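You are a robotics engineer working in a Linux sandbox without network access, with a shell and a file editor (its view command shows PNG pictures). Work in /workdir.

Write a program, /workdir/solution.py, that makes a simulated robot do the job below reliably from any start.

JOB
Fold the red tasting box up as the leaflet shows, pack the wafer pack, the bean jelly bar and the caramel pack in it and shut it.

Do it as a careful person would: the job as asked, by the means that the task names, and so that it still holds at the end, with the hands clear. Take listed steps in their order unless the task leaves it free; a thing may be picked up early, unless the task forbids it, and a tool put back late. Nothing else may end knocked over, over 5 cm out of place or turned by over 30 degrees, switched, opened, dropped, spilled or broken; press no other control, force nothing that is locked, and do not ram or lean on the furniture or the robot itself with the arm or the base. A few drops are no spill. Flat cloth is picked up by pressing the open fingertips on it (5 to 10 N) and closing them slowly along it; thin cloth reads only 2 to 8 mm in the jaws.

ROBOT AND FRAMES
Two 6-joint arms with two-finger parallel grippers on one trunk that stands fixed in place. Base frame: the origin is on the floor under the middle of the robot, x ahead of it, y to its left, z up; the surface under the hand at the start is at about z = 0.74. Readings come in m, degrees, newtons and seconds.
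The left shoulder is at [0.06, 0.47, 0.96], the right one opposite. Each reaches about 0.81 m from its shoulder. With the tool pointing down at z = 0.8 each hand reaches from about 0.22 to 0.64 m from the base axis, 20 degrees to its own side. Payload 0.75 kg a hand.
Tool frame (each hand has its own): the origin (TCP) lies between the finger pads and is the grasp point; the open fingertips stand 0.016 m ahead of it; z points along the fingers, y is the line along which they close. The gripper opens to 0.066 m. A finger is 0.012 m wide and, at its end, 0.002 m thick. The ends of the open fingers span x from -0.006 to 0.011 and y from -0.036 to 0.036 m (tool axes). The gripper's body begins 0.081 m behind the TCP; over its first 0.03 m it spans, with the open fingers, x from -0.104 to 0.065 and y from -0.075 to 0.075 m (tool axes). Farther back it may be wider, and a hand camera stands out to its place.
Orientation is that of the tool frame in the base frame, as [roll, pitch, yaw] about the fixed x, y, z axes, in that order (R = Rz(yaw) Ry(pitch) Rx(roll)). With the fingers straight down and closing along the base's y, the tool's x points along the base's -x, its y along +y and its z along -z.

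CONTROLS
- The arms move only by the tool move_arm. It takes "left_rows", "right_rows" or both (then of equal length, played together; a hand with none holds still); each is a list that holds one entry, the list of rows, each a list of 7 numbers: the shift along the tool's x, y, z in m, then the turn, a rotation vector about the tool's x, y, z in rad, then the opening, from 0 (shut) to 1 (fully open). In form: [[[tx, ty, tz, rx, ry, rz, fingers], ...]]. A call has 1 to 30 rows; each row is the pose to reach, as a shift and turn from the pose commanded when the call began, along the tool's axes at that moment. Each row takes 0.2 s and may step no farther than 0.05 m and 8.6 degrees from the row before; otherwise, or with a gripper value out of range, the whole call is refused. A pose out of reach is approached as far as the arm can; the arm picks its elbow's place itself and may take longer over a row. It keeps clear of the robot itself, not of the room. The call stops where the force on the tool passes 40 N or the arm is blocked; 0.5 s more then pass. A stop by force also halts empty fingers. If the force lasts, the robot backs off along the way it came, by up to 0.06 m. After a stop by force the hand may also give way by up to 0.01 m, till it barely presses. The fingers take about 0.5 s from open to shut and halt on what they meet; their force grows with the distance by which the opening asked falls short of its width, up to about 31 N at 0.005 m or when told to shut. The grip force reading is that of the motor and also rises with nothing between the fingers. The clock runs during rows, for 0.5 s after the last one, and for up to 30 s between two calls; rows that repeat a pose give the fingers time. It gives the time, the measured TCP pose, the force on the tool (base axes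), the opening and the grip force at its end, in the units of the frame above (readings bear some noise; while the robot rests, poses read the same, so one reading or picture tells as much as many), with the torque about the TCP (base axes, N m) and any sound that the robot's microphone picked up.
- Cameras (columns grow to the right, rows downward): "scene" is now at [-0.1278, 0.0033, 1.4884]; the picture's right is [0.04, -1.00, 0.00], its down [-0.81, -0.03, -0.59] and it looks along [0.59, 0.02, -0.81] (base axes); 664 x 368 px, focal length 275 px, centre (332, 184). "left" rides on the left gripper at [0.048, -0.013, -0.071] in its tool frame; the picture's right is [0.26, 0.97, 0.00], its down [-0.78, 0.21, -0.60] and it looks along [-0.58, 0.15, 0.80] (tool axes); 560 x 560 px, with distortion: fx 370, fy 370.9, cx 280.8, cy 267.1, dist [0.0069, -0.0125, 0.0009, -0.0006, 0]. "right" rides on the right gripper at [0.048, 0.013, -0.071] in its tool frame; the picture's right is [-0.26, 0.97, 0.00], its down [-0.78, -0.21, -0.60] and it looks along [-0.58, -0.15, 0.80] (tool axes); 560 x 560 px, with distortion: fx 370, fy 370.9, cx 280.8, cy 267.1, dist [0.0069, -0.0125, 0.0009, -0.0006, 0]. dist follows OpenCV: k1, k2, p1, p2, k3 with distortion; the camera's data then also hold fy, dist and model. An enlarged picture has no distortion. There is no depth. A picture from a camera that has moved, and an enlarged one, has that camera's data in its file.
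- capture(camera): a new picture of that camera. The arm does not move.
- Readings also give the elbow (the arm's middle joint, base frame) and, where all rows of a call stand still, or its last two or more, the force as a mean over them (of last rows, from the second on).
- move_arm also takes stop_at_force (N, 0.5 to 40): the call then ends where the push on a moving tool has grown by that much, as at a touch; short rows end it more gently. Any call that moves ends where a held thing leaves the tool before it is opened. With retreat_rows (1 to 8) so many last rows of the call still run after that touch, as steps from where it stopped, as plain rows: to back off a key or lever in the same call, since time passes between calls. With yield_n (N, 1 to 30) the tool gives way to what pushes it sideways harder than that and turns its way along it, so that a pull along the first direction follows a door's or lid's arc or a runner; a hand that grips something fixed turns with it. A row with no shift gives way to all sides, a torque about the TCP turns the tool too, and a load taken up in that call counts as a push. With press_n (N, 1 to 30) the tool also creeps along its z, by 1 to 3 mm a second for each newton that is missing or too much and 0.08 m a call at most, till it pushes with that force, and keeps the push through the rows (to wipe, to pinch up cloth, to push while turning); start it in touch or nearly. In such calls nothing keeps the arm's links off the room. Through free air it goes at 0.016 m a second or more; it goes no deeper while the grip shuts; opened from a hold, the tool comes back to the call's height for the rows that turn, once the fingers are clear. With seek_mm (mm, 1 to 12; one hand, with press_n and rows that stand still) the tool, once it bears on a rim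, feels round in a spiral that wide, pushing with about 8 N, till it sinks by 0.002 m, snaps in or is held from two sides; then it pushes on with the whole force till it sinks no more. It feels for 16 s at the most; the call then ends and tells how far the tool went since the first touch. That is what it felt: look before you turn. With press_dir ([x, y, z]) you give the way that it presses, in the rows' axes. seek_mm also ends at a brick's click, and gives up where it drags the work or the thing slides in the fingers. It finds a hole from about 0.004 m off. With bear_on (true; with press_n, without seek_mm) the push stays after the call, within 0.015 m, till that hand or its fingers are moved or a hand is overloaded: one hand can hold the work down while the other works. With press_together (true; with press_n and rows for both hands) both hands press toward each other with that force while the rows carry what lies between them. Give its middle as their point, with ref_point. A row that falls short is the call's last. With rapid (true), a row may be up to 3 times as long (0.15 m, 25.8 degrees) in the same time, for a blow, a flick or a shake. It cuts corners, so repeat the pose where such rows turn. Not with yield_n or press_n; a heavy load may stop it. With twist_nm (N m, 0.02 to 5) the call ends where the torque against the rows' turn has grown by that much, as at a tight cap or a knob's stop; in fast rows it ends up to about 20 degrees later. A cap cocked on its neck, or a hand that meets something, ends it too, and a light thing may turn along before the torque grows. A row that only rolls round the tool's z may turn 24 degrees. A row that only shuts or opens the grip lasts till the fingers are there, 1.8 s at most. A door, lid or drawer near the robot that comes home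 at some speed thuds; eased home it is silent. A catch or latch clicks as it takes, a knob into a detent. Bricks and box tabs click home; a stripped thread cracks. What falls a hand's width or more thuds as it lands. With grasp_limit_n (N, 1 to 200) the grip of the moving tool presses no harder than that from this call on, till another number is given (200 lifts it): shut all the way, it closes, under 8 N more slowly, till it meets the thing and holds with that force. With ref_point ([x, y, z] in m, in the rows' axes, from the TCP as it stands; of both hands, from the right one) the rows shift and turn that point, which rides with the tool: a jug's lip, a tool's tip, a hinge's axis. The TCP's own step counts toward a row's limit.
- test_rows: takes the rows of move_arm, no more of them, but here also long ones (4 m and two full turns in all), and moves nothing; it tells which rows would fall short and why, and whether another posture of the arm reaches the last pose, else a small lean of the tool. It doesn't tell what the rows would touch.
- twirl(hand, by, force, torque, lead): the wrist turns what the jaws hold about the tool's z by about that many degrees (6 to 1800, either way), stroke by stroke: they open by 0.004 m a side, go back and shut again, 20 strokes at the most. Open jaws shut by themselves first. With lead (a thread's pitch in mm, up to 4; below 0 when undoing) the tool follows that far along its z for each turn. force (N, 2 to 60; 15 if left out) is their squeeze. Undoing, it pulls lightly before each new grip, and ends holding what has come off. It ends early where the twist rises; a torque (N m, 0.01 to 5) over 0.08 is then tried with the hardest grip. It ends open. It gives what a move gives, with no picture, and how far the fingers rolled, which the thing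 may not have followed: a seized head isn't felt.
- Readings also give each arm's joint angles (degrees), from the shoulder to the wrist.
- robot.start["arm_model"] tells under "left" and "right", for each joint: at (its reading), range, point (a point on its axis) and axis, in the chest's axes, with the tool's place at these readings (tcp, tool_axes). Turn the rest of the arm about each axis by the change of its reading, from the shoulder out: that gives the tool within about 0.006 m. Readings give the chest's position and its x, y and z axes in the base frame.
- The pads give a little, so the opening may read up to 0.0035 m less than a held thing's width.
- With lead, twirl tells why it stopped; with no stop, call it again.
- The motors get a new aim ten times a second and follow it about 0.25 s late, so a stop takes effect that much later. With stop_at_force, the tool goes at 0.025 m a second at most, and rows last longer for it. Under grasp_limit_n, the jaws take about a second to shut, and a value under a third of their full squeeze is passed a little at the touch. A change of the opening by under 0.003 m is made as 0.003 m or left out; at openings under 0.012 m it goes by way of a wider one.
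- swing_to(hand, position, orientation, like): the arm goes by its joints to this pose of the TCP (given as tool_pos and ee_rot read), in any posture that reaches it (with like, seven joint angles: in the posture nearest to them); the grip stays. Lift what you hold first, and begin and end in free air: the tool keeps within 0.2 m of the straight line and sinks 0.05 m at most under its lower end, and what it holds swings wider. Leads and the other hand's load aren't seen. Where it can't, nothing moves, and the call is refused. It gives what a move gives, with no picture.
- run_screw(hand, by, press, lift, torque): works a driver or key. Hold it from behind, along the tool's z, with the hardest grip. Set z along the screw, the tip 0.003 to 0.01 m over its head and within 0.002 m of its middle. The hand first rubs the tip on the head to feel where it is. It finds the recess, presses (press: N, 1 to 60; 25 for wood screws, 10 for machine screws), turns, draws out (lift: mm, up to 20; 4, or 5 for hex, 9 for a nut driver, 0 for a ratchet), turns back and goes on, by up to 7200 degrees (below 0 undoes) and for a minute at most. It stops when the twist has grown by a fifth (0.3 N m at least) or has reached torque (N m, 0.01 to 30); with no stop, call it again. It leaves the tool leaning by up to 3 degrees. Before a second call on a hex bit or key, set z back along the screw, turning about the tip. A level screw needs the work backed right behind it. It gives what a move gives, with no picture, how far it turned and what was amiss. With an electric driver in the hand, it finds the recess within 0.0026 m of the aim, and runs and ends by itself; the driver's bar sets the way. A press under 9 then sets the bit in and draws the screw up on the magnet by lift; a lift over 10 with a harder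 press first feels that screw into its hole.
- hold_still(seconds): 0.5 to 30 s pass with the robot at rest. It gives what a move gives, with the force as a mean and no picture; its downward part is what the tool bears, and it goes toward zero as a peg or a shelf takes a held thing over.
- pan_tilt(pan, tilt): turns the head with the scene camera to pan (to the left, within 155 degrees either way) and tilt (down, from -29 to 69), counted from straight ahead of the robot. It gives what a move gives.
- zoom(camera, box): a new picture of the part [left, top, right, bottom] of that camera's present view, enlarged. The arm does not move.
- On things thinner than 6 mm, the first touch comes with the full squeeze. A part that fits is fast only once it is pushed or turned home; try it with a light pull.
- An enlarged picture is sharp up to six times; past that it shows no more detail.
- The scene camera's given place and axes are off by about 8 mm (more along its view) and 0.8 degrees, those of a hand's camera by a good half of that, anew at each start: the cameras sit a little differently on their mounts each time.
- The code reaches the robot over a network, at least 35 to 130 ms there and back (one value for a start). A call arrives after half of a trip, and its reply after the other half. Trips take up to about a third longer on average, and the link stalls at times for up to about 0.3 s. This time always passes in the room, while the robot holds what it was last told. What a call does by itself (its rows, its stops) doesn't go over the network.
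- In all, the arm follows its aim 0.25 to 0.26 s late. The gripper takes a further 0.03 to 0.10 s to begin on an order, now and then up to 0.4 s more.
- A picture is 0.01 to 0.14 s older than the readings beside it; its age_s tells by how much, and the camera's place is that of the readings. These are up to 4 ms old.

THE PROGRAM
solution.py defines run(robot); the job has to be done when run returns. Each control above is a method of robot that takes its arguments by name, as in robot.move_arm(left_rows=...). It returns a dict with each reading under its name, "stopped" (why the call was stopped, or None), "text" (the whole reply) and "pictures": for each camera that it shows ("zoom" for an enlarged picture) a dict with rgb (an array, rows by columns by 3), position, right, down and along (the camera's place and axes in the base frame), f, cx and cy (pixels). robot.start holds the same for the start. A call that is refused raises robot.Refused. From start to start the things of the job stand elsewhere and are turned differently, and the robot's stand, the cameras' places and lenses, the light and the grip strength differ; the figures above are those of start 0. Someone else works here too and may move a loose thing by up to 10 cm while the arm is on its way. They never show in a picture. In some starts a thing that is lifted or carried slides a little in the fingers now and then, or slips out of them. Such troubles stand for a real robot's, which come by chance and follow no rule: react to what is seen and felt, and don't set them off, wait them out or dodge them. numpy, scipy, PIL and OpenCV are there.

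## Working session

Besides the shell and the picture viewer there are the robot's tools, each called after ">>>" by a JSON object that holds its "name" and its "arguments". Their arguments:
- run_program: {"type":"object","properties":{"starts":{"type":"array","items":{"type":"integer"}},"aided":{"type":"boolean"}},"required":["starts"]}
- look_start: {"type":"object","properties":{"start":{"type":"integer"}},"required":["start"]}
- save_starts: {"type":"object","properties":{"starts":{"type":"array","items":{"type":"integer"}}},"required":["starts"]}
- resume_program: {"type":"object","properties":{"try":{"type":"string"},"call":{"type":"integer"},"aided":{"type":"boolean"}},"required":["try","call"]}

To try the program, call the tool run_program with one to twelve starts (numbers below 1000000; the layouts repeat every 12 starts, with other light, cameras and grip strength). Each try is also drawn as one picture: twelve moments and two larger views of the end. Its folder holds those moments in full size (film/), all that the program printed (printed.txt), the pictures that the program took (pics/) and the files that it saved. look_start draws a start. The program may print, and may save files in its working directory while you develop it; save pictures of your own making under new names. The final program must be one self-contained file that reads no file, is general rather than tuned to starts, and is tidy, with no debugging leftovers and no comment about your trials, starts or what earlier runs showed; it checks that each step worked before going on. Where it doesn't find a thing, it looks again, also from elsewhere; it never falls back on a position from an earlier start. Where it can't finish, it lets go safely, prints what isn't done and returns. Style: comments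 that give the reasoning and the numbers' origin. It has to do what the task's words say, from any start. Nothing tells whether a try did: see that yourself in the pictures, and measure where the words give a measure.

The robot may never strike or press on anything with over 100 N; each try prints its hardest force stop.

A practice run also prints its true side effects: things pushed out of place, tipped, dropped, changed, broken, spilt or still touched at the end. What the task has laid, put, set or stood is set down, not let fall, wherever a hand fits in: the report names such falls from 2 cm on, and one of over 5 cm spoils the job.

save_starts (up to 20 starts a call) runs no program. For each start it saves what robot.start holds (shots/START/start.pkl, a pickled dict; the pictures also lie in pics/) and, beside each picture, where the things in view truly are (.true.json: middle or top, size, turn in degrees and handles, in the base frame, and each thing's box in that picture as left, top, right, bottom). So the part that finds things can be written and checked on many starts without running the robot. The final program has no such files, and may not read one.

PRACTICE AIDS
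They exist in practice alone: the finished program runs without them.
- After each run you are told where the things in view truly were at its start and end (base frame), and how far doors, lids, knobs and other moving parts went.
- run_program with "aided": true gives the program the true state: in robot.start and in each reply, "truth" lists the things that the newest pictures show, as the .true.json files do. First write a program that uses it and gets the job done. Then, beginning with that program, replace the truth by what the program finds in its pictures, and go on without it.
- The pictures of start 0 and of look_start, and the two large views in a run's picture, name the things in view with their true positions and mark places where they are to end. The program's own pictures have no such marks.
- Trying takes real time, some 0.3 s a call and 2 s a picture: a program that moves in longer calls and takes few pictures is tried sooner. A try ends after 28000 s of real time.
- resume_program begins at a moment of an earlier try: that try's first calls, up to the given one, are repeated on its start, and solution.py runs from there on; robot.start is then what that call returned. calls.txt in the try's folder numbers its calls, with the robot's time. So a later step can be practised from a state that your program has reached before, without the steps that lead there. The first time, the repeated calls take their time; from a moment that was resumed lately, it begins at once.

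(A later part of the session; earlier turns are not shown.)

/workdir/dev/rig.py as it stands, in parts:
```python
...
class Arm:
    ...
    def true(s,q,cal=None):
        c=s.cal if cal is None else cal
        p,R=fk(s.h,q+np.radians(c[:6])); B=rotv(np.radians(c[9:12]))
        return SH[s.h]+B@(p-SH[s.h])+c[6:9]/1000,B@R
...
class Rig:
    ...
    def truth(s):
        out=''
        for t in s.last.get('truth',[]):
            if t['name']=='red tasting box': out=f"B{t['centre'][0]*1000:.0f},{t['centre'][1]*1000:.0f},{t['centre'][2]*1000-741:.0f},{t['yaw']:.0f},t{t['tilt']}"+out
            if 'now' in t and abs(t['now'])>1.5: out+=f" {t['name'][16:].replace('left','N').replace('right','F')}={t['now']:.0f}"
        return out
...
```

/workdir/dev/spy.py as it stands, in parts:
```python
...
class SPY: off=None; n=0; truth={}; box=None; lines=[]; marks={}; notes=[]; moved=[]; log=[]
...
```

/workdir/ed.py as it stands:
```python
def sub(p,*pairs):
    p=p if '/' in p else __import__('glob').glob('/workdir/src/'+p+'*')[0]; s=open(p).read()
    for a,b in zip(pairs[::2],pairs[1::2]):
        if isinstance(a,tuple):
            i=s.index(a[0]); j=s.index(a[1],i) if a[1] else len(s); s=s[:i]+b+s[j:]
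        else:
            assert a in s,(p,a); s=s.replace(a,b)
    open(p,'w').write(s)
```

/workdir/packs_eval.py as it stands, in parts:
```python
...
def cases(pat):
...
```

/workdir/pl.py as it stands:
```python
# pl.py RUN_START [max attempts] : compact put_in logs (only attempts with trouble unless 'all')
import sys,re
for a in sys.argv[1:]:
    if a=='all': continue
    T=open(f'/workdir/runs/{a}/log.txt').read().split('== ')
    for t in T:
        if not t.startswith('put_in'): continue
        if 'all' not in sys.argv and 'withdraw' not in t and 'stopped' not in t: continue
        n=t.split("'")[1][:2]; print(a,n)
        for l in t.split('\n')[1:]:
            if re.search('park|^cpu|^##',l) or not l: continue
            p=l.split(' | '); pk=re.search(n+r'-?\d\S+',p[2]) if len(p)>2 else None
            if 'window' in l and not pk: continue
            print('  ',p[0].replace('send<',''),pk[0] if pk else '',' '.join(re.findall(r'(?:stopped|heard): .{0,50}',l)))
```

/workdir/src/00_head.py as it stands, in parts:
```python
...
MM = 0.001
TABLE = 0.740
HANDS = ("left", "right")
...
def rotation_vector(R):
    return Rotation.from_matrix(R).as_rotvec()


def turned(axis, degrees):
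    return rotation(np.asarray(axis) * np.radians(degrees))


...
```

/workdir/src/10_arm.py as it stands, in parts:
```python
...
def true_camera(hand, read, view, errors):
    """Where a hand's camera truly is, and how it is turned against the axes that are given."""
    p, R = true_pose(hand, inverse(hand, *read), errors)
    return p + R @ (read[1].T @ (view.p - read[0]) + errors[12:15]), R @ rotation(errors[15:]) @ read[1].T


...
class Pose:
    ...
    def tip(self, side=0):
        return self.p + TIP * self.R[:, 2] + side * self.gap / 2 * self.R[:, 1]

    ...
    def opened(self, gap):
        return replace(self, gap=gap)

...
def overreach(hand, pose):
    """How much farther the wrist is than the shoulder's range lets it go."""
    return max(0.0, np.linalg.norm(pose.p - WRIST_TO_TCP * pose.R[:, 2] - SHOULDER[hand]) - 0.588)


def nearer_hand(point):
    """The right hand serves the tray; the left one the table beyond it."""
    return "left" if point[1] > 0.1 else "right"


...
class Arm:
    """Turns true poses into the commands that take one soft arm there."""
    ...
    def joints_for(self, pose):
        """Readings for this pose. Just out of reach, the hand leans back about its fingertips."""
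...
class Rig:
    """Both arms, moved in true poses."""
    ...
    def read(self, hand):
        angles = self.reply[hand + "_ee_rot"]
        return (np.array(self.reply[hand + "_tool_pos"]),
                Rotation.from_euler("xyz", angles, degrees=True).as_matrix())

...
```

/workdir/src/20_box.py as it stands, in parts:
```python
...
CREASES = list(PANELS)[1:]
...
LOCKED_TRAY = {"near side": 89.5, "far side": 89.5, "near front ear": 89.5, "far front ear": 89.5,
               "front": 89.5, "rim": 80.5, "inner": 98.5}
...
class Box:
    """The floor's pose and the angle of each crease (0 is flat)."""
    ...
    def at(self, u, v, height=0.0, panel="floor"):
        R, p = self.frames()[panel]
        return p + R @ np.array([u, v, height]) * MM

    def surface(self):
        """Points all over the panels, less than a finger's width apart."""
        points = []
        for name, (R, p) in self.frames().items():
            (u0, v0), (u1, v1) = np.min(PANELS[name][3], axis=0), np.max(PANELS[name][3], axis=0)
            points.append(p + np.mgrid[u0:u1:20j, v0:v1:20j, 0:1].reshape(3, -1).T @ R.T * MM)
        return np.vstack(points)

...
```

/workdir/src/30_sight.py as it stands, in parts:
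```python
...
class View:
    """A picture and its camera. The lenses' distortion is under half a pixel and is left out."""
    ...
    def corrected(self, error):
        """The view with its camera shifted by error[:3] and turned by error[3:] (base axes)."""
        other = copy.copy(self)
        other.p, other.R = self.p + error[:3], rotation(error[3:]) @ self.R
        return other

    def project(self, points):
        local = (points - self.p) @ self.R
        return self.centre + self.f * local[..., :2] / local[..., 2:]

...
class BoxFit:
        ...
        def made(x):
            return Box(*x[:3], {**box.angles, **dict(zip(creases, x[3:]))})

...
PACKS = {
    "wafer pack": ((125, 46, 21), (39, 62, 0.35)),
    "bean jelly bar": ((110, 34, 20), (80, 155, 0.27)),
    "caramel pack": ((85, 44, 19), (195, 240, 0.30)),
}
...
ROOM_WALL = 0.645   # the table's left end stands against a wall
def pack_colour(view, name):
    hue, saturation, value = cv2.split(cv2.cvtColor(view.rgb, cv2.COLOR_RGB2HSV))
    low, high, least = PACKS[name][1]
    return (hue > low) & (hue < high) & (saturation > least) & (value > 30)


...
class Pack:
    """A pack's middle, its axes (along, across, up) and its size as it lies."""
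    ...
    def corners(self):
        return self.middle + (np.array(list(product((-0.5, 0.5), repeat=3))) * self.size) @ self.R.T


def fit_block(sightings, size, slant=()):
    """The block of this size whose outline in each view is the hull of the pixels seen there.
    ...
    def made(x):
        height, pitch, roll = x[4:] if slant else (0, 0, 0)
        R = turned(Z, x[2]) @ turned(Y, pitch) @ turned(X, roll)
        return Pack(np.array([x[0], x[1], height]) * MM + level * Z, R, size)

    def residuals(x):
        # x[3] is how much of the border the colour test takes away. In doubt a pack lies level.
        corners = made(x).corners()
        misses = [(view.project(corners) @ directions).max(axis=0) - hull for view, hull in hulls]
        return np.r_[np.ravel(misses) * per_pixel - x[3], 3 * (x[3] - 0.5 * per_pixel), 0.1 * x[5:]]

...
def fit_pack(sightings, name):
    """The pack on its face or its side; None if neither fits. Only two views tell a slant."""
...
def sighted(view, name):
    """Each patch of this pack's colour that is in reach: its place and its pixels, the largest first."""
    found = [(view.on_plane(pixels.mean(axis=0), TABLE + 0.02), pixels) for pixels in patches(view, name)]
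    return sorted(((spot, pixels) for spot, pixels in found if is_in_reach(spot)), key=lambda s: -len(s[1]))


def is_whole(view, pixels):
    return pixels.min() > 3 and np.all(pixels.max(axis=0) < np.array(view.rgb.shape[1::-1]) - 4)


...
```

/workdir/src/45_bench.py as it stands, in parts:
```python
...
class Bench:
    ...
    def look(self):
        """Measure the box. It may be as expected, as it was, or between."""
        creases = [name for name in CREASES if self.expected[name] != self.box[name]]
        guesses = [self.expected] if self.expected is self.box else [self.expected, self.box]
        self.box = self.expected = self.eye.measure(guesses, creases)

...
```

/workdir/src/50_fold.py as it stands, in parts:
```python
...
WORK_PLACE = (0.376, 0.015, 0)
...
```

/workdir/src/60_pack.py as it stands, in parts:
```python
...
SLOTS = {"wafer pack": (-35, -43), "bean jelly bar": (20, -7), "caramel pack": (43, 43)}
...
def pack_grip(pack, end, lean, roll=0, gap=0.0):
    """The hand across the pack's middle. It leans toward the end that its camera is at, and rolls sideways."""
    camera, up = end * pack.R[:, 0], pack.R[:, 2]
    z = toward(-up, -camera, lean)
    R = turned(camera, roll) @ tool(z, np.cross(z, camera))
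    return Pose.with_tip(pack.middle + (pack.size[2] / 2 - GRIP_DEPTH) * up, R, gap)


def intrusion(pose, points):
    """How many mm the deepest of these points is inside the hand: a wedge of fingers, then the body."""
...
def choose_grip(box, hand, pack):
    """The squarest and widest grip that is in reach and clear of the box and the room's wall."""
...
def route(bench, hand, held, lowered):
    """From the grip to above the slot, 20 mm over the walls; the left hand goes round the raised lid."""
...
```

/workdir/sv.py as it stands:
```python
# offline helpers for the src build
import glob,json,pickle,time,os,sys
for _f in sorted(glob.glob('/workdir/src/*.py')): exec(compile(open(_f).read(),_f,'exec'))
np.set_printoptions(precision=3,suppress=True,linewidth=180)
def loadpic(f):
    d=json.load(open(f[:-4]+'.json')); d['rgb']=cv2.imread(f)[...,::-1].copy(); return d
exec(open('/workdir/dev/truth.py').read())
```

```bash
cd /workdir && cat > ch.py <<'E'
exec(open('/workdir/sv.py').read())
box=Box(*WORK_PLACE,{**dict.fromkeys(CREASES,0.),**LOCKED_TRAY,'near back ear':85,'far back ear':85,'back':41,'lid':5,'near wing':92,'far wing':92,'flap':68})
class B: pass
b=B(); b.box=box; b.rig=Rig.__new__(Rig); b.rig.arms={h:Arm(h) for h in HANDS}
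def tr(name,mid,R):
    p=Pack(np.array(mid),R,np.array(PACKS[name][0])*MM); h=nearer_hand(p.middle); c=choose_grip(box,h,p); g=pack_grip(p,*c)
    low=pack_grip(Pack(box.at(SLOTS[name][0],3,12),box.R@turned(Z,90),p.size),1 if h=='left' else -1,c[1]); W=route(b,h,g.opened(0),low)
    ob=np.vstack([box.surface(),np.mgrid[0.1:0.9:0.02,ROOM_WALL:ROOM_WALL + 0.05:0.01, TABLE:1.1:0.02].reshape(3, -1).T])
    return f"{name[:2]} {h[0]} e{c[0]} l{c[1]} r{c[2]} g{c[3]*1000:.0f} in{intrusion(g,ob):.0f} over{[round(overreach(h,w)*1000) for w in [g]+W]} J6{[round(np.degrees(b.rig.arms[h].joints_for(w)[5])) for w in W[1:]]}"
if __name__=='__main__':
  for s in (0,1,6,7):
    for t in json.load(open(f'/workdir/shots/{s}/pics/000_scene.true.json'))['things']:
        if t['name'] in PACKS: print(s,t['centre'][:2],t['yaw'],tr(t['name'],[*t['centre'][:2],TABLE+0.01],turned(Z,t['yaw'])))
  for y in(0.57,0.6):
    for yaw in(0,30,60,90,120,150): print(y,yaw,tr('caramel pack',[0.35,y,0.75],turned(Z,yaw)))
  for n,u,v,h,pi,ro in (('wafer pack',-35,0,12,0,0),('wafer pack',-55,0,12,0,0),('wafer pack',-35,-40,40,30,0),('wafer pack',-35,-110,35,-25,0),('bean jelly bar',0,0,24,0,30),('bean jelly bar',0,0,24,0,-30),('caramel pack',43,0,12,0,0),('caramel pack',150,150,8,0,0),('caramel pack',125,0,8,0,0)):
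    print(u,v,pi,ro,tr(n,box.at(u,v,h),turned(Z,90)@turned(Y,pi)@turned(X,ro)))
E
python3 ch.py; grep -n "_PLACE =" -B3 src/50*
```

```text
0 [0.492, -0.274] -8.0 wa r e-1 l0 r0 g66 in-134 over[0, 0, 0, 0, 0, 0] J6[32, -5, -42, -30]
0 [0.348, -0.263] 17.0 be r e-1 l0 r0 g54 in-116 over[0, 0, 0, 0, 0, 10] J6[19, -14, -47, -35]
0 [0.549, 0.433] -29.0 ca l e-1 l0 r0 g64 in-86 over[0, 0, 0, 0, 0, 30, 0] J6[25, 50, 75, 50, 38]
1 [0.614, -0.233] -3.0 wa r e-1 l5 r0 g66 in-127 over[0, 0, 3, 0, 0, 0] J6[27, -12, -46, -32]
1 [0.329, -0.254] -39.0 be r e-1 l0 r0 g54 in-99 over[0, 0, 0, 0, 0, 10] J6[78, 16, -47, -35]
1 [0.553, 0.384] 27.0 ca l e-1 l0 r0 g64 in-80 over[0, 0, 0, 0, 0, 30, 0] J6[-37, 19, 75, 50, 38]
6 [0.537, -0.281] 23.0 wa r e-1 l0 r0 g66 in-169 over[0, 0, 0, 0, 0, 0] J6[-1, -23, -42, -30]
6 [0.369, -0.228] -17.0 be r e-1 l0 r0 g54 in-89 over[0, 0, 0, 0, 0, 10] J6[55, 4, -47, -35]
6 [0.39, 0.424] 25.0 ca l e-1 l0 r0 g64 in-67 over[0, 0, 0, 0, 0, 30, 0] J6[-33, 20, 75, 50, 38]
7 [0.709, -0.142] 9.0 wa r e-1 l45 r0 g66 in-64 over[0, 0, 0, 0, 0, 0] J6[38, -43, -125, -98]
7 [0.45, -0.267] 6.0 be r e-1 l0 r0 g54 in-148 over[0, 0, 0, 0, 0, 10] J6[21, -12, -47, -35]
7 [0.437, 0.456] 37.0 ca l e-1 l0 r0 g64 in-46 over[0, 0, 0, 0, 0, 30, 0] J6[-39, 17, 75, 50, 38]
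0.57 0 ca l e-1 l0 r-4 g64 in-6 over[0, 0, 0, 0, 0, 30, 0] J6[12, 40, 75, 50, 38]
0.57 30 ca l e-1 l40 r0 g64 in-4 over[0, 0, 0, 0, 0, 0, 0] J6[-153, -30, 114, 82, 86]
0.57 60 ca l e-1 l35 r0 g64 in-5 over[0, 0, 0, 0, 0, 0, 0] J6[-122, -10, 109, 76, 75]
0.57 90 ca l e1 l0 r0 g64 in-10 over[0, 0, 0, 0, 0, 30, 0] J6[109, 88, 75, 50, 38]
0.57 120 ca l e-1 l35 r0 g64 in-5 over[0, 0, 0, 0, 0, 0, 0] J6[-141, -16, 109, 76, 75]
0.57 150 ca l e1 l0 r-8 g64 in2 over[0, 0, 0, 0, 0, 30, 0] J6[38, 52, 75, 50, 38]
0.6 0 ca l e-1 l0 r-12 g64 in9 over[0, 0, 0, 0, 0, 30, 0] J6[4, 35, 75, 50, 38]
0.6 30 ca l e-1 l40 r-12 g64 in-2 over[0, 0, 0, 0, 0, 0, 0] J6[-127, -14, 114, 82, 86]
0.6 60 ca l e-1 l45 r0 g64 in-7 over[0, 0, 0, 0, 0, 0, 0] J6[-145, -15, 118, 89, 97]
0.6 90 ca l e-1 l35 r0 g64 in-16 over[0, 0, 0, 0, 0, 0, 0] J6[-127, -11, 109, 76, 75]
0.6 120 ca l e-1 l45 r0 g64 in-7 over[0, 0, 0, 0, 0, 0, 0] J6[-145, -14, 118, 89, 97]
0.6 150 ca l e1 l0 r-12 g64 in20 over[0, 0, 0, 0, 0, 30, 0] J6[38, 51, 75, 50, 38]
-35 0 0 0 wa r e-1 l0 r0 g66 in-4 over[0, 0, 0, 0, 0] J6[-30, -30, -30]
-55 0 0 0 wa r e-1 l0 r-12 g55 in-0 over[0, 0, 0, 0, 0] J6[-33, -32, -30]
-35 -40 30 0 wa r e-1 l30 r0 g66 in-18 over[0, 0, 0, 0, 0] J6[-32, -46, -58]
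-35 -110 -25 0 wa r e-1 l0 r0 g66 in-18 over[0, 0, 0, 0, 0, 0] J6[-64, -54, -42, -30]
0 0 0 30 be r e-1 l20 r4 g54 in-10 over[0, 0, 0, 0, 0] J6[-45, -46, -46]
0 0 0 -30 be r e-1 l5 r0 g54 in-9 over[0, 0, 0, 0, 0] J6[-8, -22, -36]
43 0 0 0 ca r e-1 l0 r8 g64 in-5 over[0, 0, 4, 9, 23] J6[-33, -35, -36]
150 150 0 0 ca l e1 l5 r12 g64 in-7 over[0, 0, 2, 0, 0, 19, 0] J6[61, 70, 79, 51, 40]
125 0 0 0 ca r e-1 l30 r0 g64 in19 over[0, 0, 0, 0, 0, 0] J6[-59, -75, -87, -60]
1-# ---------------------------------------------------------------- moving the box
2-
3-# The near side has to be 0.28 m ahead for a hand to get behind it past the robot's trunk.
4:NEAR_SIDE_PLACE = (0.425, 0.02, 0)
5-# The left arm has to be bent at the far side, or its joints' friction swamps the feel.
6:FAR_SIDE_PLACE = (0.355, 0.04, 0)
7-# Here both hands reach the rest of the box with their fingers upright.
8:WORK_PLACE = (0.376, 0.015, 0)
```

```bash
cd /workdir && python3 - <<'E'
from ed import sub
sub('60',("    box = bench.box\n    u, v, _ = (held.p","    lifted = held"),'''    box = bench.box
    points = [(150, 330, 115), (150, 60, 115)] if (held.p - box.p) @ box.R[:, 1] > 0.11 else []
''','20 mm over the walls; the left hand goes round the raised lid."""','20 mm over the walls and round the far side of the raised lid."""')
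E
cat > dev/x7.py <<'E'
DROPS={'wafer pack':[(-35,-55,0),(-50,0,8)],'bean jelly bar':[(-12,0,0),(10,-100,15)],'caramel pack':[(80,10,0),(18,0,-10)]}
_route=route; _put_in=put_in; CUR=[None]
def route(bench,hand,held,lowered):
    way=_route(bench,hand,held,lowered); q=DROPS[CUR[0]]
    if q:
        u,v,yaw=q[0]; p=bench.box.at(u,v); p[2]=way[-1].p[2]; p=p+(lowered.p-lowered.tip())*[1,1,0]
        end=replace(way[-1],p=p,R=turned(Z,yaw)@way[-1].R); way=way[:-1]+[end,end,end,end.opened(0.06)]
    return way
def put_in(bench,name):
    CUR[0]=name
    try: _put_in(bench,name)
    except Hitch as h:
        if 'slipped' in str(h) and DROPS[name]: DROPS[name].pop(0)
        raise
_choose=choose_grip
def choose_grip(box,hand,pack):
    c=_choose(box,hand,pack); t=SPY.truth[CUR[0]]; tb=SPY.box
    print(f"{SPY.n} {CUR[0][:2]} at{((t['centre']-tb.p)@tb.R*1000).round().astype(int)} t{t.get('tilt',0)} | err{((pack.middle-t['centre']-np.r_[SPY.off[:2],0])*1000).round().astype(int)} yaw{(np.degrees(np.arctan2(pack.R[1,0],pack.R[0,0]))-t['yaw']+90)%180-90:.0f} t{np.degrees(np.arccos(pack.R[2,2])):.0f} m{pack.misfit:.1f} {hand[0]}{c[:3]} g{c[3]*1000:.0f}")
    return c
E
grep -n "raise_back" runs/060_start107/log.txt | grep "##" | cut -c1-120; python3 ch.py | tail -9
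```

```text
495:## 434 raise_back>388,12,1.9 bk=40 nw=90
-35 0 0 0 wa r e-1 l0 r0 g66 in-4 over[0, 0, 0, 0, 0] J6[-30, -30, -30]
-55 0 0 0 wa r e-1 l0 r-12 g55 in-0 over[0, 0, 0, 0, 0] J6[-33, -32, -30]
-35 -40 30 0 wa r e-1 l30 r0 g66 in-18 over[0, 0, 0, 0, 0] J6[-32, -46, -58]
-35 -110 -25 0 wa r e-1 l0 r0 g66 in-18 over[0, 0, 0, 0, 0] J6[-64, -48, -30]
0 0 0 30 be r e-1 l20 r4 g54 in-10 over[0, 0, 0, 0, 0] J6[-45, -46, -46]
0 0 0 -30 be r e-1 l5 r0 g54 in-9 over[0, 0, 0, 0, 0] J6[-8, -22, -36]
43 0 0 0 ca r e-1 l0 r8 g64 in-5 over[0, 0, 4, 9, 23] J6[-33, -35, -36]
150 150 0 0 ca l e1 l5 r12 g64 in-7 over[0, 0, 2, 0, 0, 19, 0] J6[61, 70, 79, 51, 40]
125 0 0 0 ca r e-1 l30 r0 g64 in19 over[0, 0, 0, 0, 0] J6[-59, -60, -60]
```

```bash
cd /workdir && ./mk2 stages=4-5 resume=060_start107:434 x7.py
```

```text
2000 lines
```

>>> {"name": "resume_program", "arguments": {"try": "060_start107", "call": 434, "aided": true}}

```text
start 107: the program ran to its end; ended at 1367 s after 424 calls; force stops 0; side effects: taster caramels was dropped, not set down; taster wafers was dropped, not set down; taster yokan was dropped, not set down; wafer pack was let fall 5 cm into its place; bean jelly bar was let fall 5 cm into its place; caramel pack was let fall 8 cm into its place; picture: runs/062_start107/film.png
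truly, at the start (base frame, m): red tasting box middle [0.374, 0.034, 0.741], turned 0.0 degrees; wafer pack middle [0.477, -0.251, 0.75], turned -28.0 degrees; red tasting box inside top [0.374, 0.035, 0.743], turned 0.0 degrees; bean jelly bar middle [0.335, -0.228, 0.75], turned -2.0 degrees; caramel pack middle [0.374, 0.477, 0.749], turned 28.0 degrees; red tasting box inner wall middle [0.373, -0.128, 0.741], turned to 0.0 degrees (shut 90.0, open 0.0); red tasting box wall top middle [0.373, -0.101, 0.741], turned to -0.0 degrees (shut 90.0, open 0.0); red tasting box back wall middle [0.375, 0.14, 0.741], turned to -0.0 degrees (shut 90.0, open 0.0); red tasting box front wall middle [0.374, -0.073, 0.741], turned to -0.0 degrees (shut 90.0, open 0.0); red tasting box left back ear middle [0.259, 0.14, 0.741], turned to 0.0 degrees (shut 90.0, open 0.0); red tasting box left side middle [0.258, 0.034, 0.741], turned to 0.0 degrees (shut 90.0, open 0.0); red tasting box lid middle [0.376, 0.241, 0.741], turned to 0.0 degrees (shut 90.0, open 0.0); red tasting box right front ear middle [0.49, -0.075, 0.741], turned to -0.0 degrees (shut 90.0, open 0.0); red tasting box left lid wing middle [0.27, 0.245, 0.741], turned to 0.0 degrees (shut 90.0, open 0.0); red tasting box left front ear middle [0.258, -0.073, 0.741], turned to -0.0 degrees (shut 90.0, open 0.0); red tasting box right back ear middle [0.491, 0.138, 0.741], turned to 0.0 degrees (shut 90.0, open 0.0)
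truly, at the end (base frame, m): red tasting box middle [0.38, 0.012, 0.741], turned 1.0 degrees; wafer pack middle [0.328, 0.015, 0.753], turned 88.0 degrees; red tasting box inside top [0.38, 0.014, 0.743], turned 1.0 degrees; bean jelly bar middle [0.381, 0.016, 0.753], turned -89.0 degrees; caramel pack middle [0.444, 0.044, 0.752], turned -93.0 degrees; short divider middle [0.307, -0.47, 0.762], turned -90.0 degrees; short divider middle [0.343, -0.47, 0.762], turned -90.0 degrees; short divider middle [0.379, -0.47, 0.762], turned -90.0 degrees; short divider stand middle [0.343, -0.47, 0.748], turned -90.0 degrees; red tasting box lid flap middle [0.375, 0.249, 0.884], turned to 69.0 degrees (shut 90.0, open 0.0); clear cover middle [0.52, -0.47, 0.775], turned -90.0 degrees; red tasting box left lid wing middle [0.289, 0.183, 0.835], turned to 90.1 degrees (shut 90.0, open 0.0); red tasting box lid middle [0.376, 0.193, 0.818], turned to -1.3 degrees (shut 90.0, open 0.0); red tasting box right lid wing middle [0.463, 0.186, 0.835], turned to 90.3 degrees (shut 90.0, open 0.0); long divider middle [0.317, -0.76, 0.762], turned -90.0 degrees; long divider middle [0.353, -0.76, 0.762], turned -90.0 degrees
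truly, parts that move: red tasting box inner wall turns from 90 (shut) to 0 (open) degrees: 0 at the start, 0 to 111.6 on the way, 98.6 at the end; red tasting box wall top turns from 90 (shut) to 0 (open) degrees: -0 at the start, -0.3 to 97.4 on the way, 80.5 at the end; red tasting box back wall turns from 90 (shut) to 0 (open) degrees: -0 at the start, -2 to 50.8 on the way, 38.4 at the end; red tasting box front wall turns from 90 (shut) to 0 (open) degrees: -0 at the start, -0.1 to 90.5 on the way, 89.5 at the end; red tasting box left back ear turns from 90 (shut) to 0 (open) degrees: 0 at the start, -55.5 to 146.6 on the way, 86.7 at the end; red tasting box left side turns from 90 (shut) to 0 (open) degrees: 0 at the start, 0 to 153.7 on the way, 89.9 at the end; red tasting box lid turns from 90 (shut) to 0 (open) degrees: 0 at the start, -4.2 to 1.8 on the way, -1.3 at the end; red tasting box right front ear turns from 90 (shut) to 0 (open) degrees: -0 at the start, -35.5 to 147.1 on the way, 89.8 at the end
441 wa at[  86 -237    9] t0 | err[  0 -30   0] yaw0 t0 m0.4 r(1, 0, 0) g66
put_in: the wafer pack has slipped out; looking again
463 wa at[-37 -45  45] t33 | err[  0 -29   1] yaw-0 t34 m0.5 r(-1, 35, 0) g66
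put_in: the wafer pack has slipped out; looking again
485 wa at[-52   1  12] t0 | err[  0 -29   9] yaw-1 t6 m0.7 r(-1, 15, -12) g55
501 be at[ -53 -237    9] t0 | err[ -2 -29   0] yaw1 t0 m0.9 r(1, 0, 0) g54
put_in: the bean jelly bar has slipped out; looking again
523 be at[33  4 12] t180 | err[  1 -29   8] yaw-1 t11 m0.5 r(-1, 20, 0) g54
put_in: the bean jelly bar has slipped out; looking again
545 be at[   4 -127   36] t150 | err[  0 -30   2] yaw-0 t29 m0.7 r(1, 25, 0) g54
561 ca at[ 14 466   8] t0 | err[  4 -29   0] yaw-0 t0 m0.3 l(1, 0, 0) g64
put_in: the caramel pack has slipped out; looking again
put_in: the caramel pack is not in sight; looking again
put_in: the caramel pack is not in sight; looking again
put_in: the caramel pack is not in sight; looking again
put_in: the caramel pack is not in sight; looking again
put_in: the caramel pack is not in sight; looking again
put_in: the caramel pack is not in sight; looking again
827 ca at[68 14 24] t90 | err[  1 -31   4] yaw-5 t50 m1.2 r(-1, 45, 12) g28
put_in: the caramel pack has slipped out; looking again
849 ca at[61 31 11] t0 | err[ -1 -29   6] yaw0 t13 m0.7 r(-1, 25, 12) g53
put_in: the caramel pack is not square in the fingers; looking again
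Stopped: packing the caramel pack has not worked. Not done: packing, shutting.
extra: {'put_in': 15}
```

```bash
cd /workdir; python3 pl.py 062_start107 all | grep -v "from_above\|withdraw\|zoom<\|swing<" | cut -c1-140 | head -90
```

```text
062_start107 wa
   443 put_in R e0,0,-1 w65.9 g0.1 F2  
   445 grip R e0,0,0 w65.9 g0.0 F3  
   446 grip R e-1,-1,-3 w45.4 g4.2 F5 wa476,-252,10,-28 
   447 put_in R e0,0,0 w45.4 g4.8 F6 wa478,-251,43,-28 
   448 put_in R e-1,1,-1 w59.4 g0.1 F13 wa345,-36,46,94t33 
062_start107 wa
   465 put_in R e0,0,1 w65.5 g0.0 F15  
   467 grip R e-2,1,0 w65.5 g0.1 F15  
   468 grip R e-2,1,1 w45.4 g5.9 F14 wa344,-36,46,93t33 
   469 put_in R e-2,0,-1 w45.4 g6.4 F6 wa344,-37,75,93t33 
   470 put_in R e-2,0,-1 w60.5 g0.2 F11 wa328,9,13,100 
062_start107 wa
   487 put_in R e-1,1,-1 w54.0 g0.1 F3  
   489 grip R e-1,0,-1 w54.0 g0.1 F4  
   490 grip R e0,-1,-1 w45.7 g5.8 F4 wa328,9,14,99 
   491 put_in R e0,-1,1 w45.7 g5.6 F6 wa329,9,47,99 
   492 put_in R e3,-2,2 w45.7 g5.9 F15 wa350,12,79,93t9 
   494 set_down R e5,-1,3 w45.7 g5.1 F9 wa343,13,13,92 
   495 set_down R e0,0,0 w51.5 g0.0 F6 wa339,12,13,92 
062_start107 be
   503 put_in R e0,1,-1 w54.7 g0.1 F4  
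   505 grip R e-1,0,1 w54.7 g0.1 F4  
   506 grip R e-3,-1,-1 w33.8 g4.3 F3 be335,-229,10,-1 
   507 put_in R e-1,0,0 w33.8 g3.9 F6 be337,-227,41,-1 
   508 put_in R e0,-2,0 w59.8 g0.0 F19 be412,16,13,92t180 
062_start107 be
   525 put_in R e-2,0,-2 w52.9 g0.1 F5  
   527 grip R e-1,1,1 w52.9 g0.1 F5  
   528 grip R e0,-1,-2 w33.8 g3.5 F13 be413,16,13,92t180 
   529 put_in R e1,-1,0 w33.8 g3.7 F7 be415,15,45,92t180 
   530 put_in R e3,0,2 w59.8 g0.1 F13 be386,-116,37,124t150 
062_start107 be
   547 put_in R e0,-1,0 w52.9 g0.0 F10  
   549 grip R e0,0,0 w52.9 g0.0 F9  
   550 grip R e1,0,0 w34.2 g3.8 F8  
   551 put_in R e-1,-1,-1 w34.2 g4.1 F7 be385,-116,66,124t150 
   552 put_in R e0,-1,-1 w34.2 g3.9 F13 be400,15,80,-88t177 
   554 set_down R e5,0,3 w34.2 g3.7 F6 be378,15,14,-88t178 
   555 set_down R e1,1,2 w40.0 g0.0 F5 be376,15,13,-89t180 
062_start107 ca
   563 put_in L e-1,1,0 w64.1 g0.0 F4  
   565 grip L e-2,-1,-1 w64.1 g0.0 F4  
   566 grip L e-2,-1,-1 w43.6 g5.2 F5 ca373,478,9,28 
   567 put_in L e0,0,0 w43.6 g5.0 F6 ca375,479,41,28 
   568 put_in L e64,125,16 w43.6 g5.7 F18 ca519,150,100,-88 
   569 put_in L e-3,1,-1 w59.8 g0.1 F20 ca444,27,25,-91t90 
062_start107 ca
062_start107 ca
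062_start107 ca
062_start107 ca
062_start107 ca
062_start107 ca
062_start107 ca
   829 put_in R e-3,-4,0 w27.0 g0.0 F19  
   831 grip R e-2,-1,-2 w27.0 g0.1 F4 ca443,26,25,-91t90 
   832 grip R e-3,-2,-4 w19.8 g6.6 F11 ca446,27,26,-82t101 
   833 put_in R e-1,-1,-4 w19.4 g6.1 F8 ca447,27,56,-82t100 
   834 put_in R e3,3,0 w60.1 g0.1 F7 ca436,44,12,-95 
062_start107 ca
   851 put_in R e-2,3,3 w54.4 g0.2 F23 ca436,44,12,-95 
   853 grip R e-3,2,3 w54.4 g0.1 F20 ca438,44,12,-96 
   854 grip R e0,0,5 w28.1 g3.1 F16 ca444,44,14,-93 
```

View /workdir/runs/062_start107/film.png

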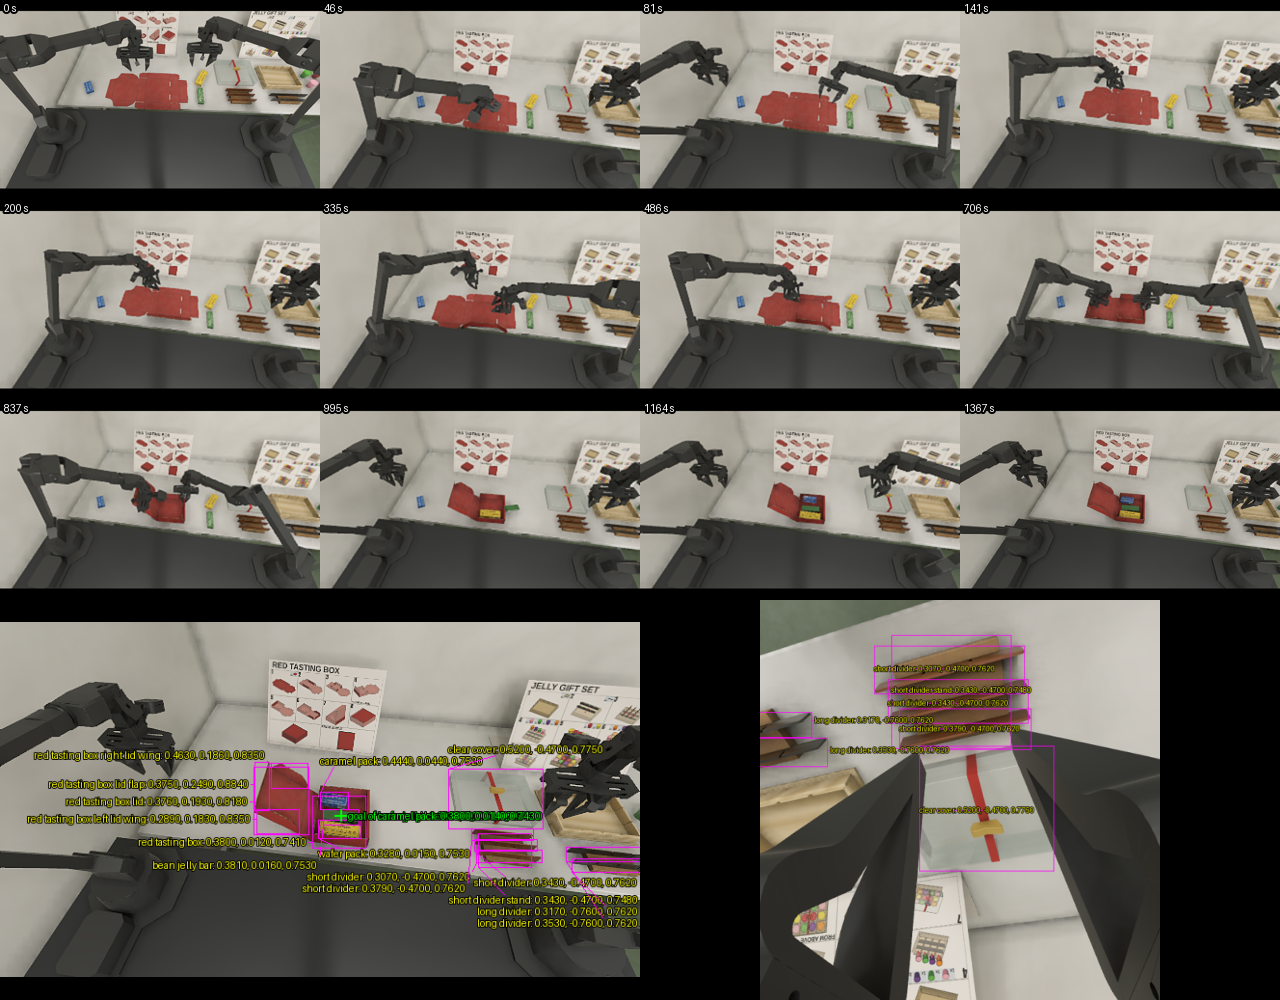

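```bash
cd /workdir && cat > st.py <<'E'
exec(open('/workdir/sv.py').read())
def hand_views(run):
    d='/workdir/runs/'+run; L=pickle.load(open(d+'/log.pkl','rb')); M=pickle.load(open(d+'/marks.pkl','rb')); E=M[min(M)]['errors']
    fs=sorted([f for f in glob.glob(d+'/pics/*.png') if f[-8:-4] in('left','ight')],key=lambda f:int(f.split('/')[-1].split('_')[0]))
    lines={int(l.split()[0]):l for l in open(d+'/log.txt') if l.split() and l.split()[0].isdigit()}
    caps=[x for x in L if x[1]=='capture' and 'from_above' in lines[x[0]]]; out={}; T={}
    pos={f:np.array(json.load(open(f[:-4]+'.json'))['position']) for f in fs if os.path.exists(f[:-4]+'.json')}; used=-1; fs=list(pos)
    last=None
    for x in L:
        for t in x[3].get('truth') or []: T[t['name']]=t
        if 'left_tool_pos' in x[3]: last=x[3]
        if x[1]=='capture' and 'from_above' in lines[x[0]]:
            for i in range(used+1,len(fs)):
                h='left' if 'left' in fs[i][-9:] else 'right'
                read=(np.array(last[h+'_tool_pos']),Rotation.from_euler('xyz',last[h+'_ee_rot'],degrees=True).as_matrix())
                if np.linalg.norm(read[1].T@(pos[fs[i]]-read[0])-[0.048,0.013*(1 if h=='right' else -1),-0.071])<0.004: break
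            used=i; v=View(loadpic(fs[i])); lens,turn=true_camera(h,read,v,np.array(E[h])); out[x[0]]=(v.corrected(np.r_[lens-v.p,rotation_vector(turn)]),dict(T))
    return out
if __name__=='__main__':
    V=hand_views(sys.argv[1]); print(list(V)[:40]); ims=[]
    for a in sys.argv[2:]:
        n,name=a.split(':'); name=[k for k in PACKS if k.startswith(name)][0]; v,T=V[int(n)]; c=v.project(np.array(T[name]['centre'])).astype(int)
        im=v.rgb.astype(np.uint8).copy(); m=pack_colour(v,name); crop=lambda i: cv2.resize(cv2.getRectSubPix(i,(200,200),tuple(map(float,c))),(300,300))
        im2=im.copy(); im2[m]=(255,0,255); ims.append(np.vstack([crop(im),crop(im2)]))
    cv2.imwrite('/tmp/m.png',np.hstack(ims)[...,::-1])
E
python3 st.py 062_start107 480:wa 2>&1 | tail -3
```

```text
[456, 458, 460, 478, 480, 482, 516, 518, 520, 538, 540, 542, 577, 579, 581, 586, 588, 590, 595, 600, 605, 607, 609, 616, 618, 620, 625, 627, 629, 634, 639, 644, 646, 648, 655, 657, 659, 664, 666, 668]
```

```bash
cd /workdir && python3 st.py 062_start107 480:wa 482:wa 520:be 579:ca 581:ca >/dev/null
```

```text
(no output)
```

View /tmp/m.png

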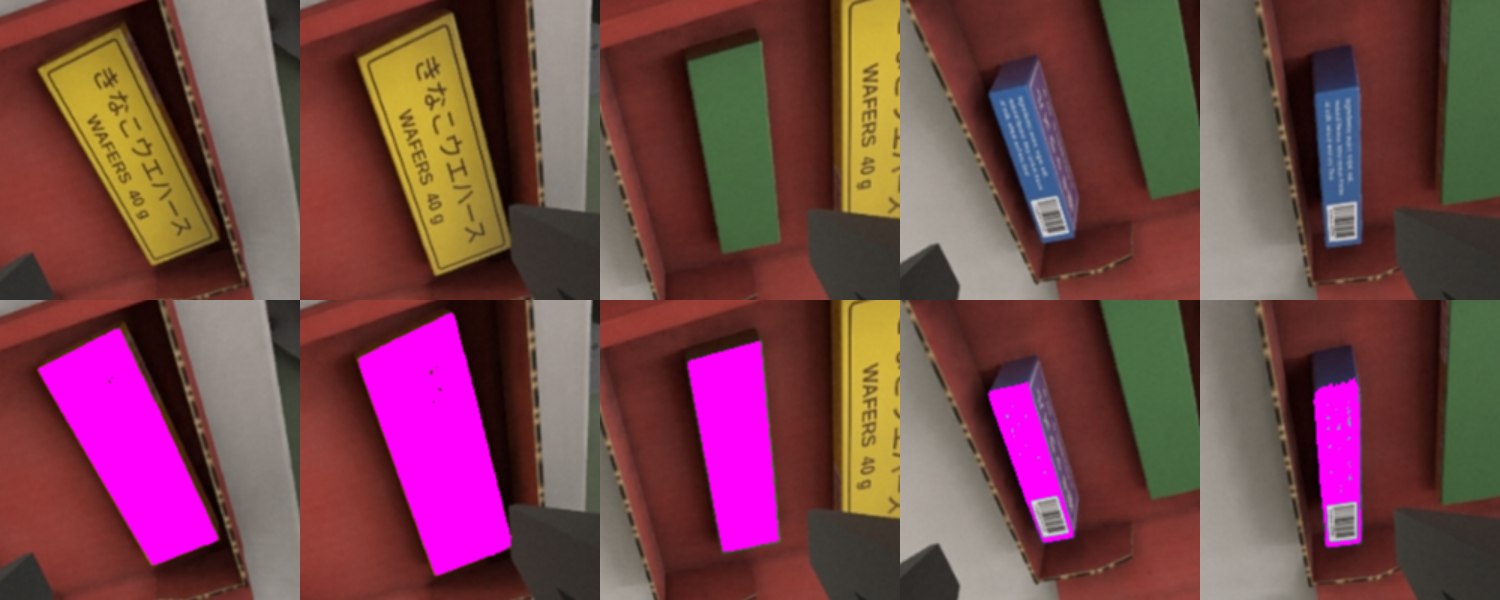

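```bash
cd /workdir && python3 - <<'E'
from ed import sub
sub('30',("    def residuals(x):\n        # x[3] is how much","    start = [*points.mean"),'''    def residuals(x):
        # x[3] is how much of the border the colour test takes away.
        misses = []
        for view, hull in hulls:
            extents = view.project(made(x).corners()) @ directions - x[3] / per_pixel
            # In the box a pack's sides take on its red, and only the top may show the wrapper's hue.
            least = extents[1::2] if slant else extents
            misses.append(np.clip(hull, least.max(axis=0), extents.max(axis=0)) - hull)
        # In doubt a pack lies level.
        return np.r_[np.ravel(misses) * per_pixel, 3 * (x[3] - 0.5 * per_pixel), 0.1 * x[5:]]

''')
E
cat > st2.py <<'E'
exec(open('/workdir/st.py').read().split("if __name__")[0])
V=hand_views(sys.argv[1]); K=list(V)
for a in sys.argv[2:]:
    n,name=a.split(':'); n=int(n); name=[k for k in PACKS if k.startswith(name)][0]
    S=[(V[k][0],sighted(V[k][0],name)[0][1]) for k in (n-2,n)]; t=V[n][1][name]; t0=time.time(); p=fit_pack(S,name)
    print(a,t.get('tilt',0),p and f"err{((p.middle-t['centre'])*1000).round(1)} yaw{(np.degrees(np.arctan2(p.R[1,0],p.R[0,0]))-t['yaw']+90)%180-90:.0f} t{np.degrees(np.arccos(p.R[2,2])):.0f} m{p.misfit:.2f} {p.size}",round(time.time()-t0,1))
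E
python3 st2.py 062_start107 460:wa 482:wa 520:be 520:wa 542:be 542:wa 581:ca 590:ca 581:be 609:ca 620:ca 846:ca 846:be 2>&1 | tail -14
```

```text
460:wa 33 err[ 6.4 -0.4  0.8] yaw-0 t33 m0.35 [0.125 0.046 0.021] 0.1
482:wa 0 err[6.8 0.5 2.8] yaw-1 t2 m0.30 [0.125 0.046 0.021] 0.1
520:be 180 err[ 7.1 -0.1 -0.4] yaw-1 t2 m0.20 [0.11  0.034 0.02 ] 0.1
520:wa 0 err[3.4 0.4 1.4] yaw1 t20 m1.34 [0.125 0.046 0.021] 0.1
542:be 150 err[ 6.4  1.2 -0.6] yaw-0 t32 m0.39 [0.11  0.034 0.02 ] 0.1
542:wa 0 err[  6.8  23.  -32.8] yaw8 t20 m2.31 [0.125 0.021 0.046] 0.2
581:ca 90 None 0.2
590:ca 90 None 0.1
Traceback (most recent call last):
  File "/workdir/st2.py", line 5, in <module>
    S=[(V[k][0],sighted(V[k][0],name)[0][1]) for k in (n-2,n)]; t=V[n][1][name]; t0=time.time(); p=fit_pack(S,name)
                ~~~~~~~~~~~~~~~~~~~~~^^^
IndexError: list index out of range
```

```bash
cd /workdir && cat > st3.py <<'E'
exec(open('/workdir/st.py').read().split("if __name__")[0])
V=hand_views('062_start107'); name='caramel pack'; t=V[581][1][name]; print(t)
for k in (577,579,581,586,588,590): print(k,[(s.round(3),len(p),p.min(0),p.max(0)) for s,p in sighted(V[k][0],name)],V[k][0].project(np.array(t['centre'])))
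S=[(V[k][0],sighted(V[k][0],name)[0][1]) for k in (579,581)]
for size in((85,44,19),(85,19,44)):
  for r in(-25,0,25):
    p=fit_block(S,np.array(size)*MM,(10,0,r)); print(size,r,((p.middle-t['centre'])*1000).round(1),p.R[2].round(2),round(p.misfit,2))
E
python3 st3.py
```

```text
{'name': 'caramel pack', 'centre': [0.444, 0.027, 0.765], 'size': [0.085, 0.044, 0.019], 'yaw': -91.0, 'tilt': 90, 'foot_top_z': [0.743, 0.787]}
577 [(array([0.453, 0.023, 0.76 ]), 2021, array([278., 107.]), array([316., 188.]))] [310.086 150.798]
579 [(array([0.457, 0.024, 0.76 ]), 2137, array([204., 118.]), array([259., 223.]))] [244.954 162.451]
581 [(array([0.45 , 0.024, 0.76 ]), 2167, array([354.,  80.]), array([384., 165.]))] [378.762 126.173]
586 [(array([0.459, 0.025, 0.76 ]), 2075, array([167., 165.]), array([227., 266.]))] [211.577 206.685]
588 [(array([0.457, 0.023, 0.76 ]), 2167, array([215., 112.]), array([269., 219.]))] [255.209 157.772]
590 [(array([0.45 , 0.024, 0.76 ]), 2149, array([354.,  81.]), array([383., 164.]))] [377.577 126.718]
(85, 44, 19) -25 [11.4  7.3  1.5] [-0.61 -0.78 -0.12] 2.08
(85, 44, 19) 0 [ 9.2  1.4 -1. ] [-0.12 -0.15  0.98] 3.98
(85, 44, 19) 25 [2.9 3.2 1.7] [-0.77  0.64 -0.01] 2.27
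(85, 19, 44) -25 [20.3  6.9  1.2] [-0.38 -0.85 -0.36] 1.46
(85, 19, 44) 0 [  8.2  -3.9 -12.7] [-0.38 -0.07  0.92] 2.67
(85, 19, 44) 25 [-5.5 -4.5 -1.8] [-0.36  0.68  0.64] 2.57
```

```bash
cd /workdir && python3 - <<'E'
from ed import sub
sub('30','''    result = least_squares(residuals, start, loss="soft_l1", f_scale=0.7)
    return replace(made(result.x), misfit=np.abs(result.fun).mean())''','''    result = least_squares(residuals, start, loss="soft_l1", f_scale=0.7)
    if slant:
        # Print or a finger may take a piece off one outline, which then must not count.
        result = least_squares(residuals, result.x, loss="cauchy", f_scale=1.0)
    return replace(made(result.x), misfit=np.abs(result.fun).mean())''','0.1 * x[5:]','0.2 * x[5:]')
E
python3 st3.py | tail -6;  python3 st2.py 062_start107 460:wa 482:wa 520:be 520:wa 542:be  581:ca 590:ca 581:be  620:ca 846:ca 846:be 2>&1 | tail -14
```

```text
(85, 44, 19) -25 [10.   6.   8.5] [-0.55 -0.83 -0.05] 2.32
(85, 44, 19) 0 [ 7.3 -2.2  1.4] [-0.17 -0.02  0.98] 4.29
(85, 44, 19) 25 [ 3.4  1.9 -0.6] [-0.8   0.59  0.04] 2.5
(85, 19, 44) -25 [18.9  2.2  5.8] [-0.49 -0.83 -0.26] 1.78
(85, 19, 44) 0 [  6.9  -8.6 -13.3] [-0.37 -0.03  0.93] 2.73
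(85, 19, 44) 25 [-0.7 -7.4 -9.4] [-0.35  0.36  0.86] 2.76
460:wa 33 err[ 6.3 -0.5  1.3] yaw-0 t33 m0.39 [0.125 0.046 0.021] 0.2
482:wa 0 err[6.8 0.3 3.9] yaw-1 t2 m0.31 [0.125 0.046 0.021] 0.1
520:be 180 err[ 7.  -0.3  0. ] yaw-1 t2 m0.19 [0.11  0.034 0.02 ] 0.1
520:wa 0 err[ 5.8  2.8 -1.7] yaw0 t3 m1.41 [0.125 0.046 0.021] 0.2
542:be 150 err[ 6.4  1.2 -0.5] yaw-0 t32 m0.45 [0.11  0.034 0.02 ] 0.2
581:ca 90 None 0.2
590:ca 90 None 0.2
Traceback (most recent call last):
  File "/workdir/st2.py", line 5, in <module>
    S=[(V[k][0],sighted(V[k][0],name)[0][1]) for k in (n-2,n)]; t=V[n][1][name]; t0=time.time(); p=fit_pack(S,name)
                ~~~~~~~~~~~~~~~~~~~~~^^^
IndexError: list index out of range
```

```bash
cd /workdir && python3 - <<'E'
from ed import sub
sub('30','(2 + int(0.0015 / pixel),)','(2 + int(0.0007 / pixel),)')
E
python3 st3.py | tail -6;  python3 st2.py 062_start107 460:wa 482:wa 520:be 520:wa 542:be  581:ca 590:ca 581:be 581:wa  2>&1 | tail -14; python3 - <<'E'
s=open('/workdir/packs_eval.py').read()
s=s[:s.index("if __name__")]+'''if __name__=='__main__':
    for run,name,c,mark,t in (*cases('059_*'),*cases('060_*')):
        v,b,tb=look(run,c,mark); S=[s for s,_ in sighted(v,name)]
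        v2=look(run,c+1,mark)[0]; P=[is_whole(v2,px) and fit_pack([(v2,px)],name) for _,px in sighted(v2,name)]; p=next((p for p in P if p),None); off=b.p-tb.p
        print(run[-3:],name[:2],[round(np.linalg.norm((s-t['centre'])[:2])*1000) for s in S],p and (round(float(p.misfit),1),((p.middle-off-t['centre'])[:2]*1000).round().astype(int).tolist(),round((np.degrees(np.arctan2(p.R[1,0],p.R[0,0]))-t['yaw']+90)%180-90)),end=' | ' if name[:2]!='ca' else '\\n')
'''
open('/workdir/packs_eval.py','w').write(s)
E
python3 packs_eval.py 2>&1 | cut -c1-220
```

```text
(85, 44, 19) -25 [ 6.9  0.  15.8] [ 0.47 -0.84  0.27] 1.41
(85, 44, 19) 0 [ 5.4  4.5 14.4] [-0.56  0.82  0.11] 0.63
(85, 44, 19) 25 [ 5.4  4.5 14.4] [-0.56  0.82  0.11] 0.63
(85, 19, 44) -25 [ 6.1  0.2 -0.6] [-0.01  0.01  1.  ] 0.18
(85, 19, 44) 0 [ 6.1  0.  -0. ] [-0.03  0.01  1.  ] 0.18
(85, 19, 44) 25 [ 6.1  0.2 -0.6] [-0.01  0.01  1.  ] 0.18
460:wa 33 err[ 6.  -0.1  0.8] yaw0 t33 m0.41 [0.125 0.046 0.021] 0.2
482:wa 0 err[6.6 0.7 3.2] yaw-1 t2 m0.25 [0.125 0.046 0.021] 0.1
520:be 180 err[ 6.7 -0.1  1.2] yaw-1 t2 m0.25 [0.11  0.034 0.02 ] 0.1
520:wa 0 err[1.3 0.4 1.4] yaw2 t32 m1.40 [0.125 0.046 0.021] 0.2
542:be 150 err[6.1 1.5 0.3] yaw-0 t32 m0.44 [0.11  0.034 0.02 ] 0.2
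581:ca 90 err[ 6.1  0.2 -0.6] yaw-1 t1 m0.18 [0.085 0.019 0.044] 0.2
590:ca 90 err[ 5.6 -0.8  0.9] yaw-1 t2 m0.16 [0.085 0.019 0.044] 0.2
Traceback (most recent call last):
  File "/workdir/st2.py", line 5, in <module>
    S=[(V[k][0],sighted(V[k][0],name)[0][1]) for k in (n-2,n)]; t=V[n][1][name]; t0=time.time(); p=fit_pack(S,name)
                ~~~~~~~~~~~~~~~~~~~~~^^^
IndexError: list index out of range
rt0 wa [19] (0.4, [-3, -2], 0) | rt0 be [14] (1.1, [-3, 0], -1) | rt0 ca [17] (0.3, [5, -2], 0)
rt1 wa [10] (0.2, [3, 1], 1) | rt1 be [11] (0.5, [2, -1], 0) | rt1 ca [14] (0.3, [-2, 3], 0)
rt3 wa [8] (0.3, [1, 0], 1) | rt3 be [13] (0.4, [0, 0], 1) | rt3 ca [13] (0.6, [0, 2], 1)
rt5 wa [7] (0.3, [4, 0], 0) | rt5 be [14] (0.4, [1, -1], 0) | rt5 ca [13] (1.3, [-4, -1], 0)
102 wa [9] (0.3, [-1, -1], 0) | 102 wa [9] (0.2, [0, -2], -1) | 102 be [14] (0.8, [-2, 0], 1) | 102 ca [14] (0.3, [0, 0], 0)
103 wa [9] (0.2, [3, 2], 0) | 103 be [8] None | 103 be [9] None | 103 be [10] None | 103 be [10] None | 103 be [10] None | 104 wa [13] (0.3, [-1, 0], 0) | 104 be [15] (1.0, [-2, 1], 1) | 104 ca [16] (0.3, [1, 2], 0)
105 wa [9] (0.2, [2, -1], 0) | 105 be [10] (0.5, [1, -1], 0) | 105 ca [12] (0.8, [-2, -1], 1)
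106 wa [16] (0.3, [0, 0], 0) | 106 be [19] (0.4, [-1, -1], 0) | 106 ca [18] (0.3, [2, 1], 0)
107 wa [6] (0.3, [-1, -1], 0) | 107 be [6] (0.5, [-2, -1], 0) | 107 ca [8] (0.3, [3, 0], 0)
108 wa [19] (0.3, [-2, -1], 0) | 108 be [12] (1.5, [-2, 0], 0) | 108 ca [16] (0.3, [6, -2], 0)
109 wa [8] (0.3, [4, 1], 1) | 109 be [15] (0.8, [0, -1], 0) | 109 ca [12] (0.3, [-2, 3], 0)
110 wa [16] (0.2, [0, -2], 0) | 110 be [19] (0.3, [-1, 0], 0) | 110 ca [18] (0.4, [2, 0], 0)
112 wa [11] (0.2, [2, 0], 1) | 112 be [11] (0.9, [1, 0], 1) | 112 ca [20] (0.8, [-3, 3], 1)
```

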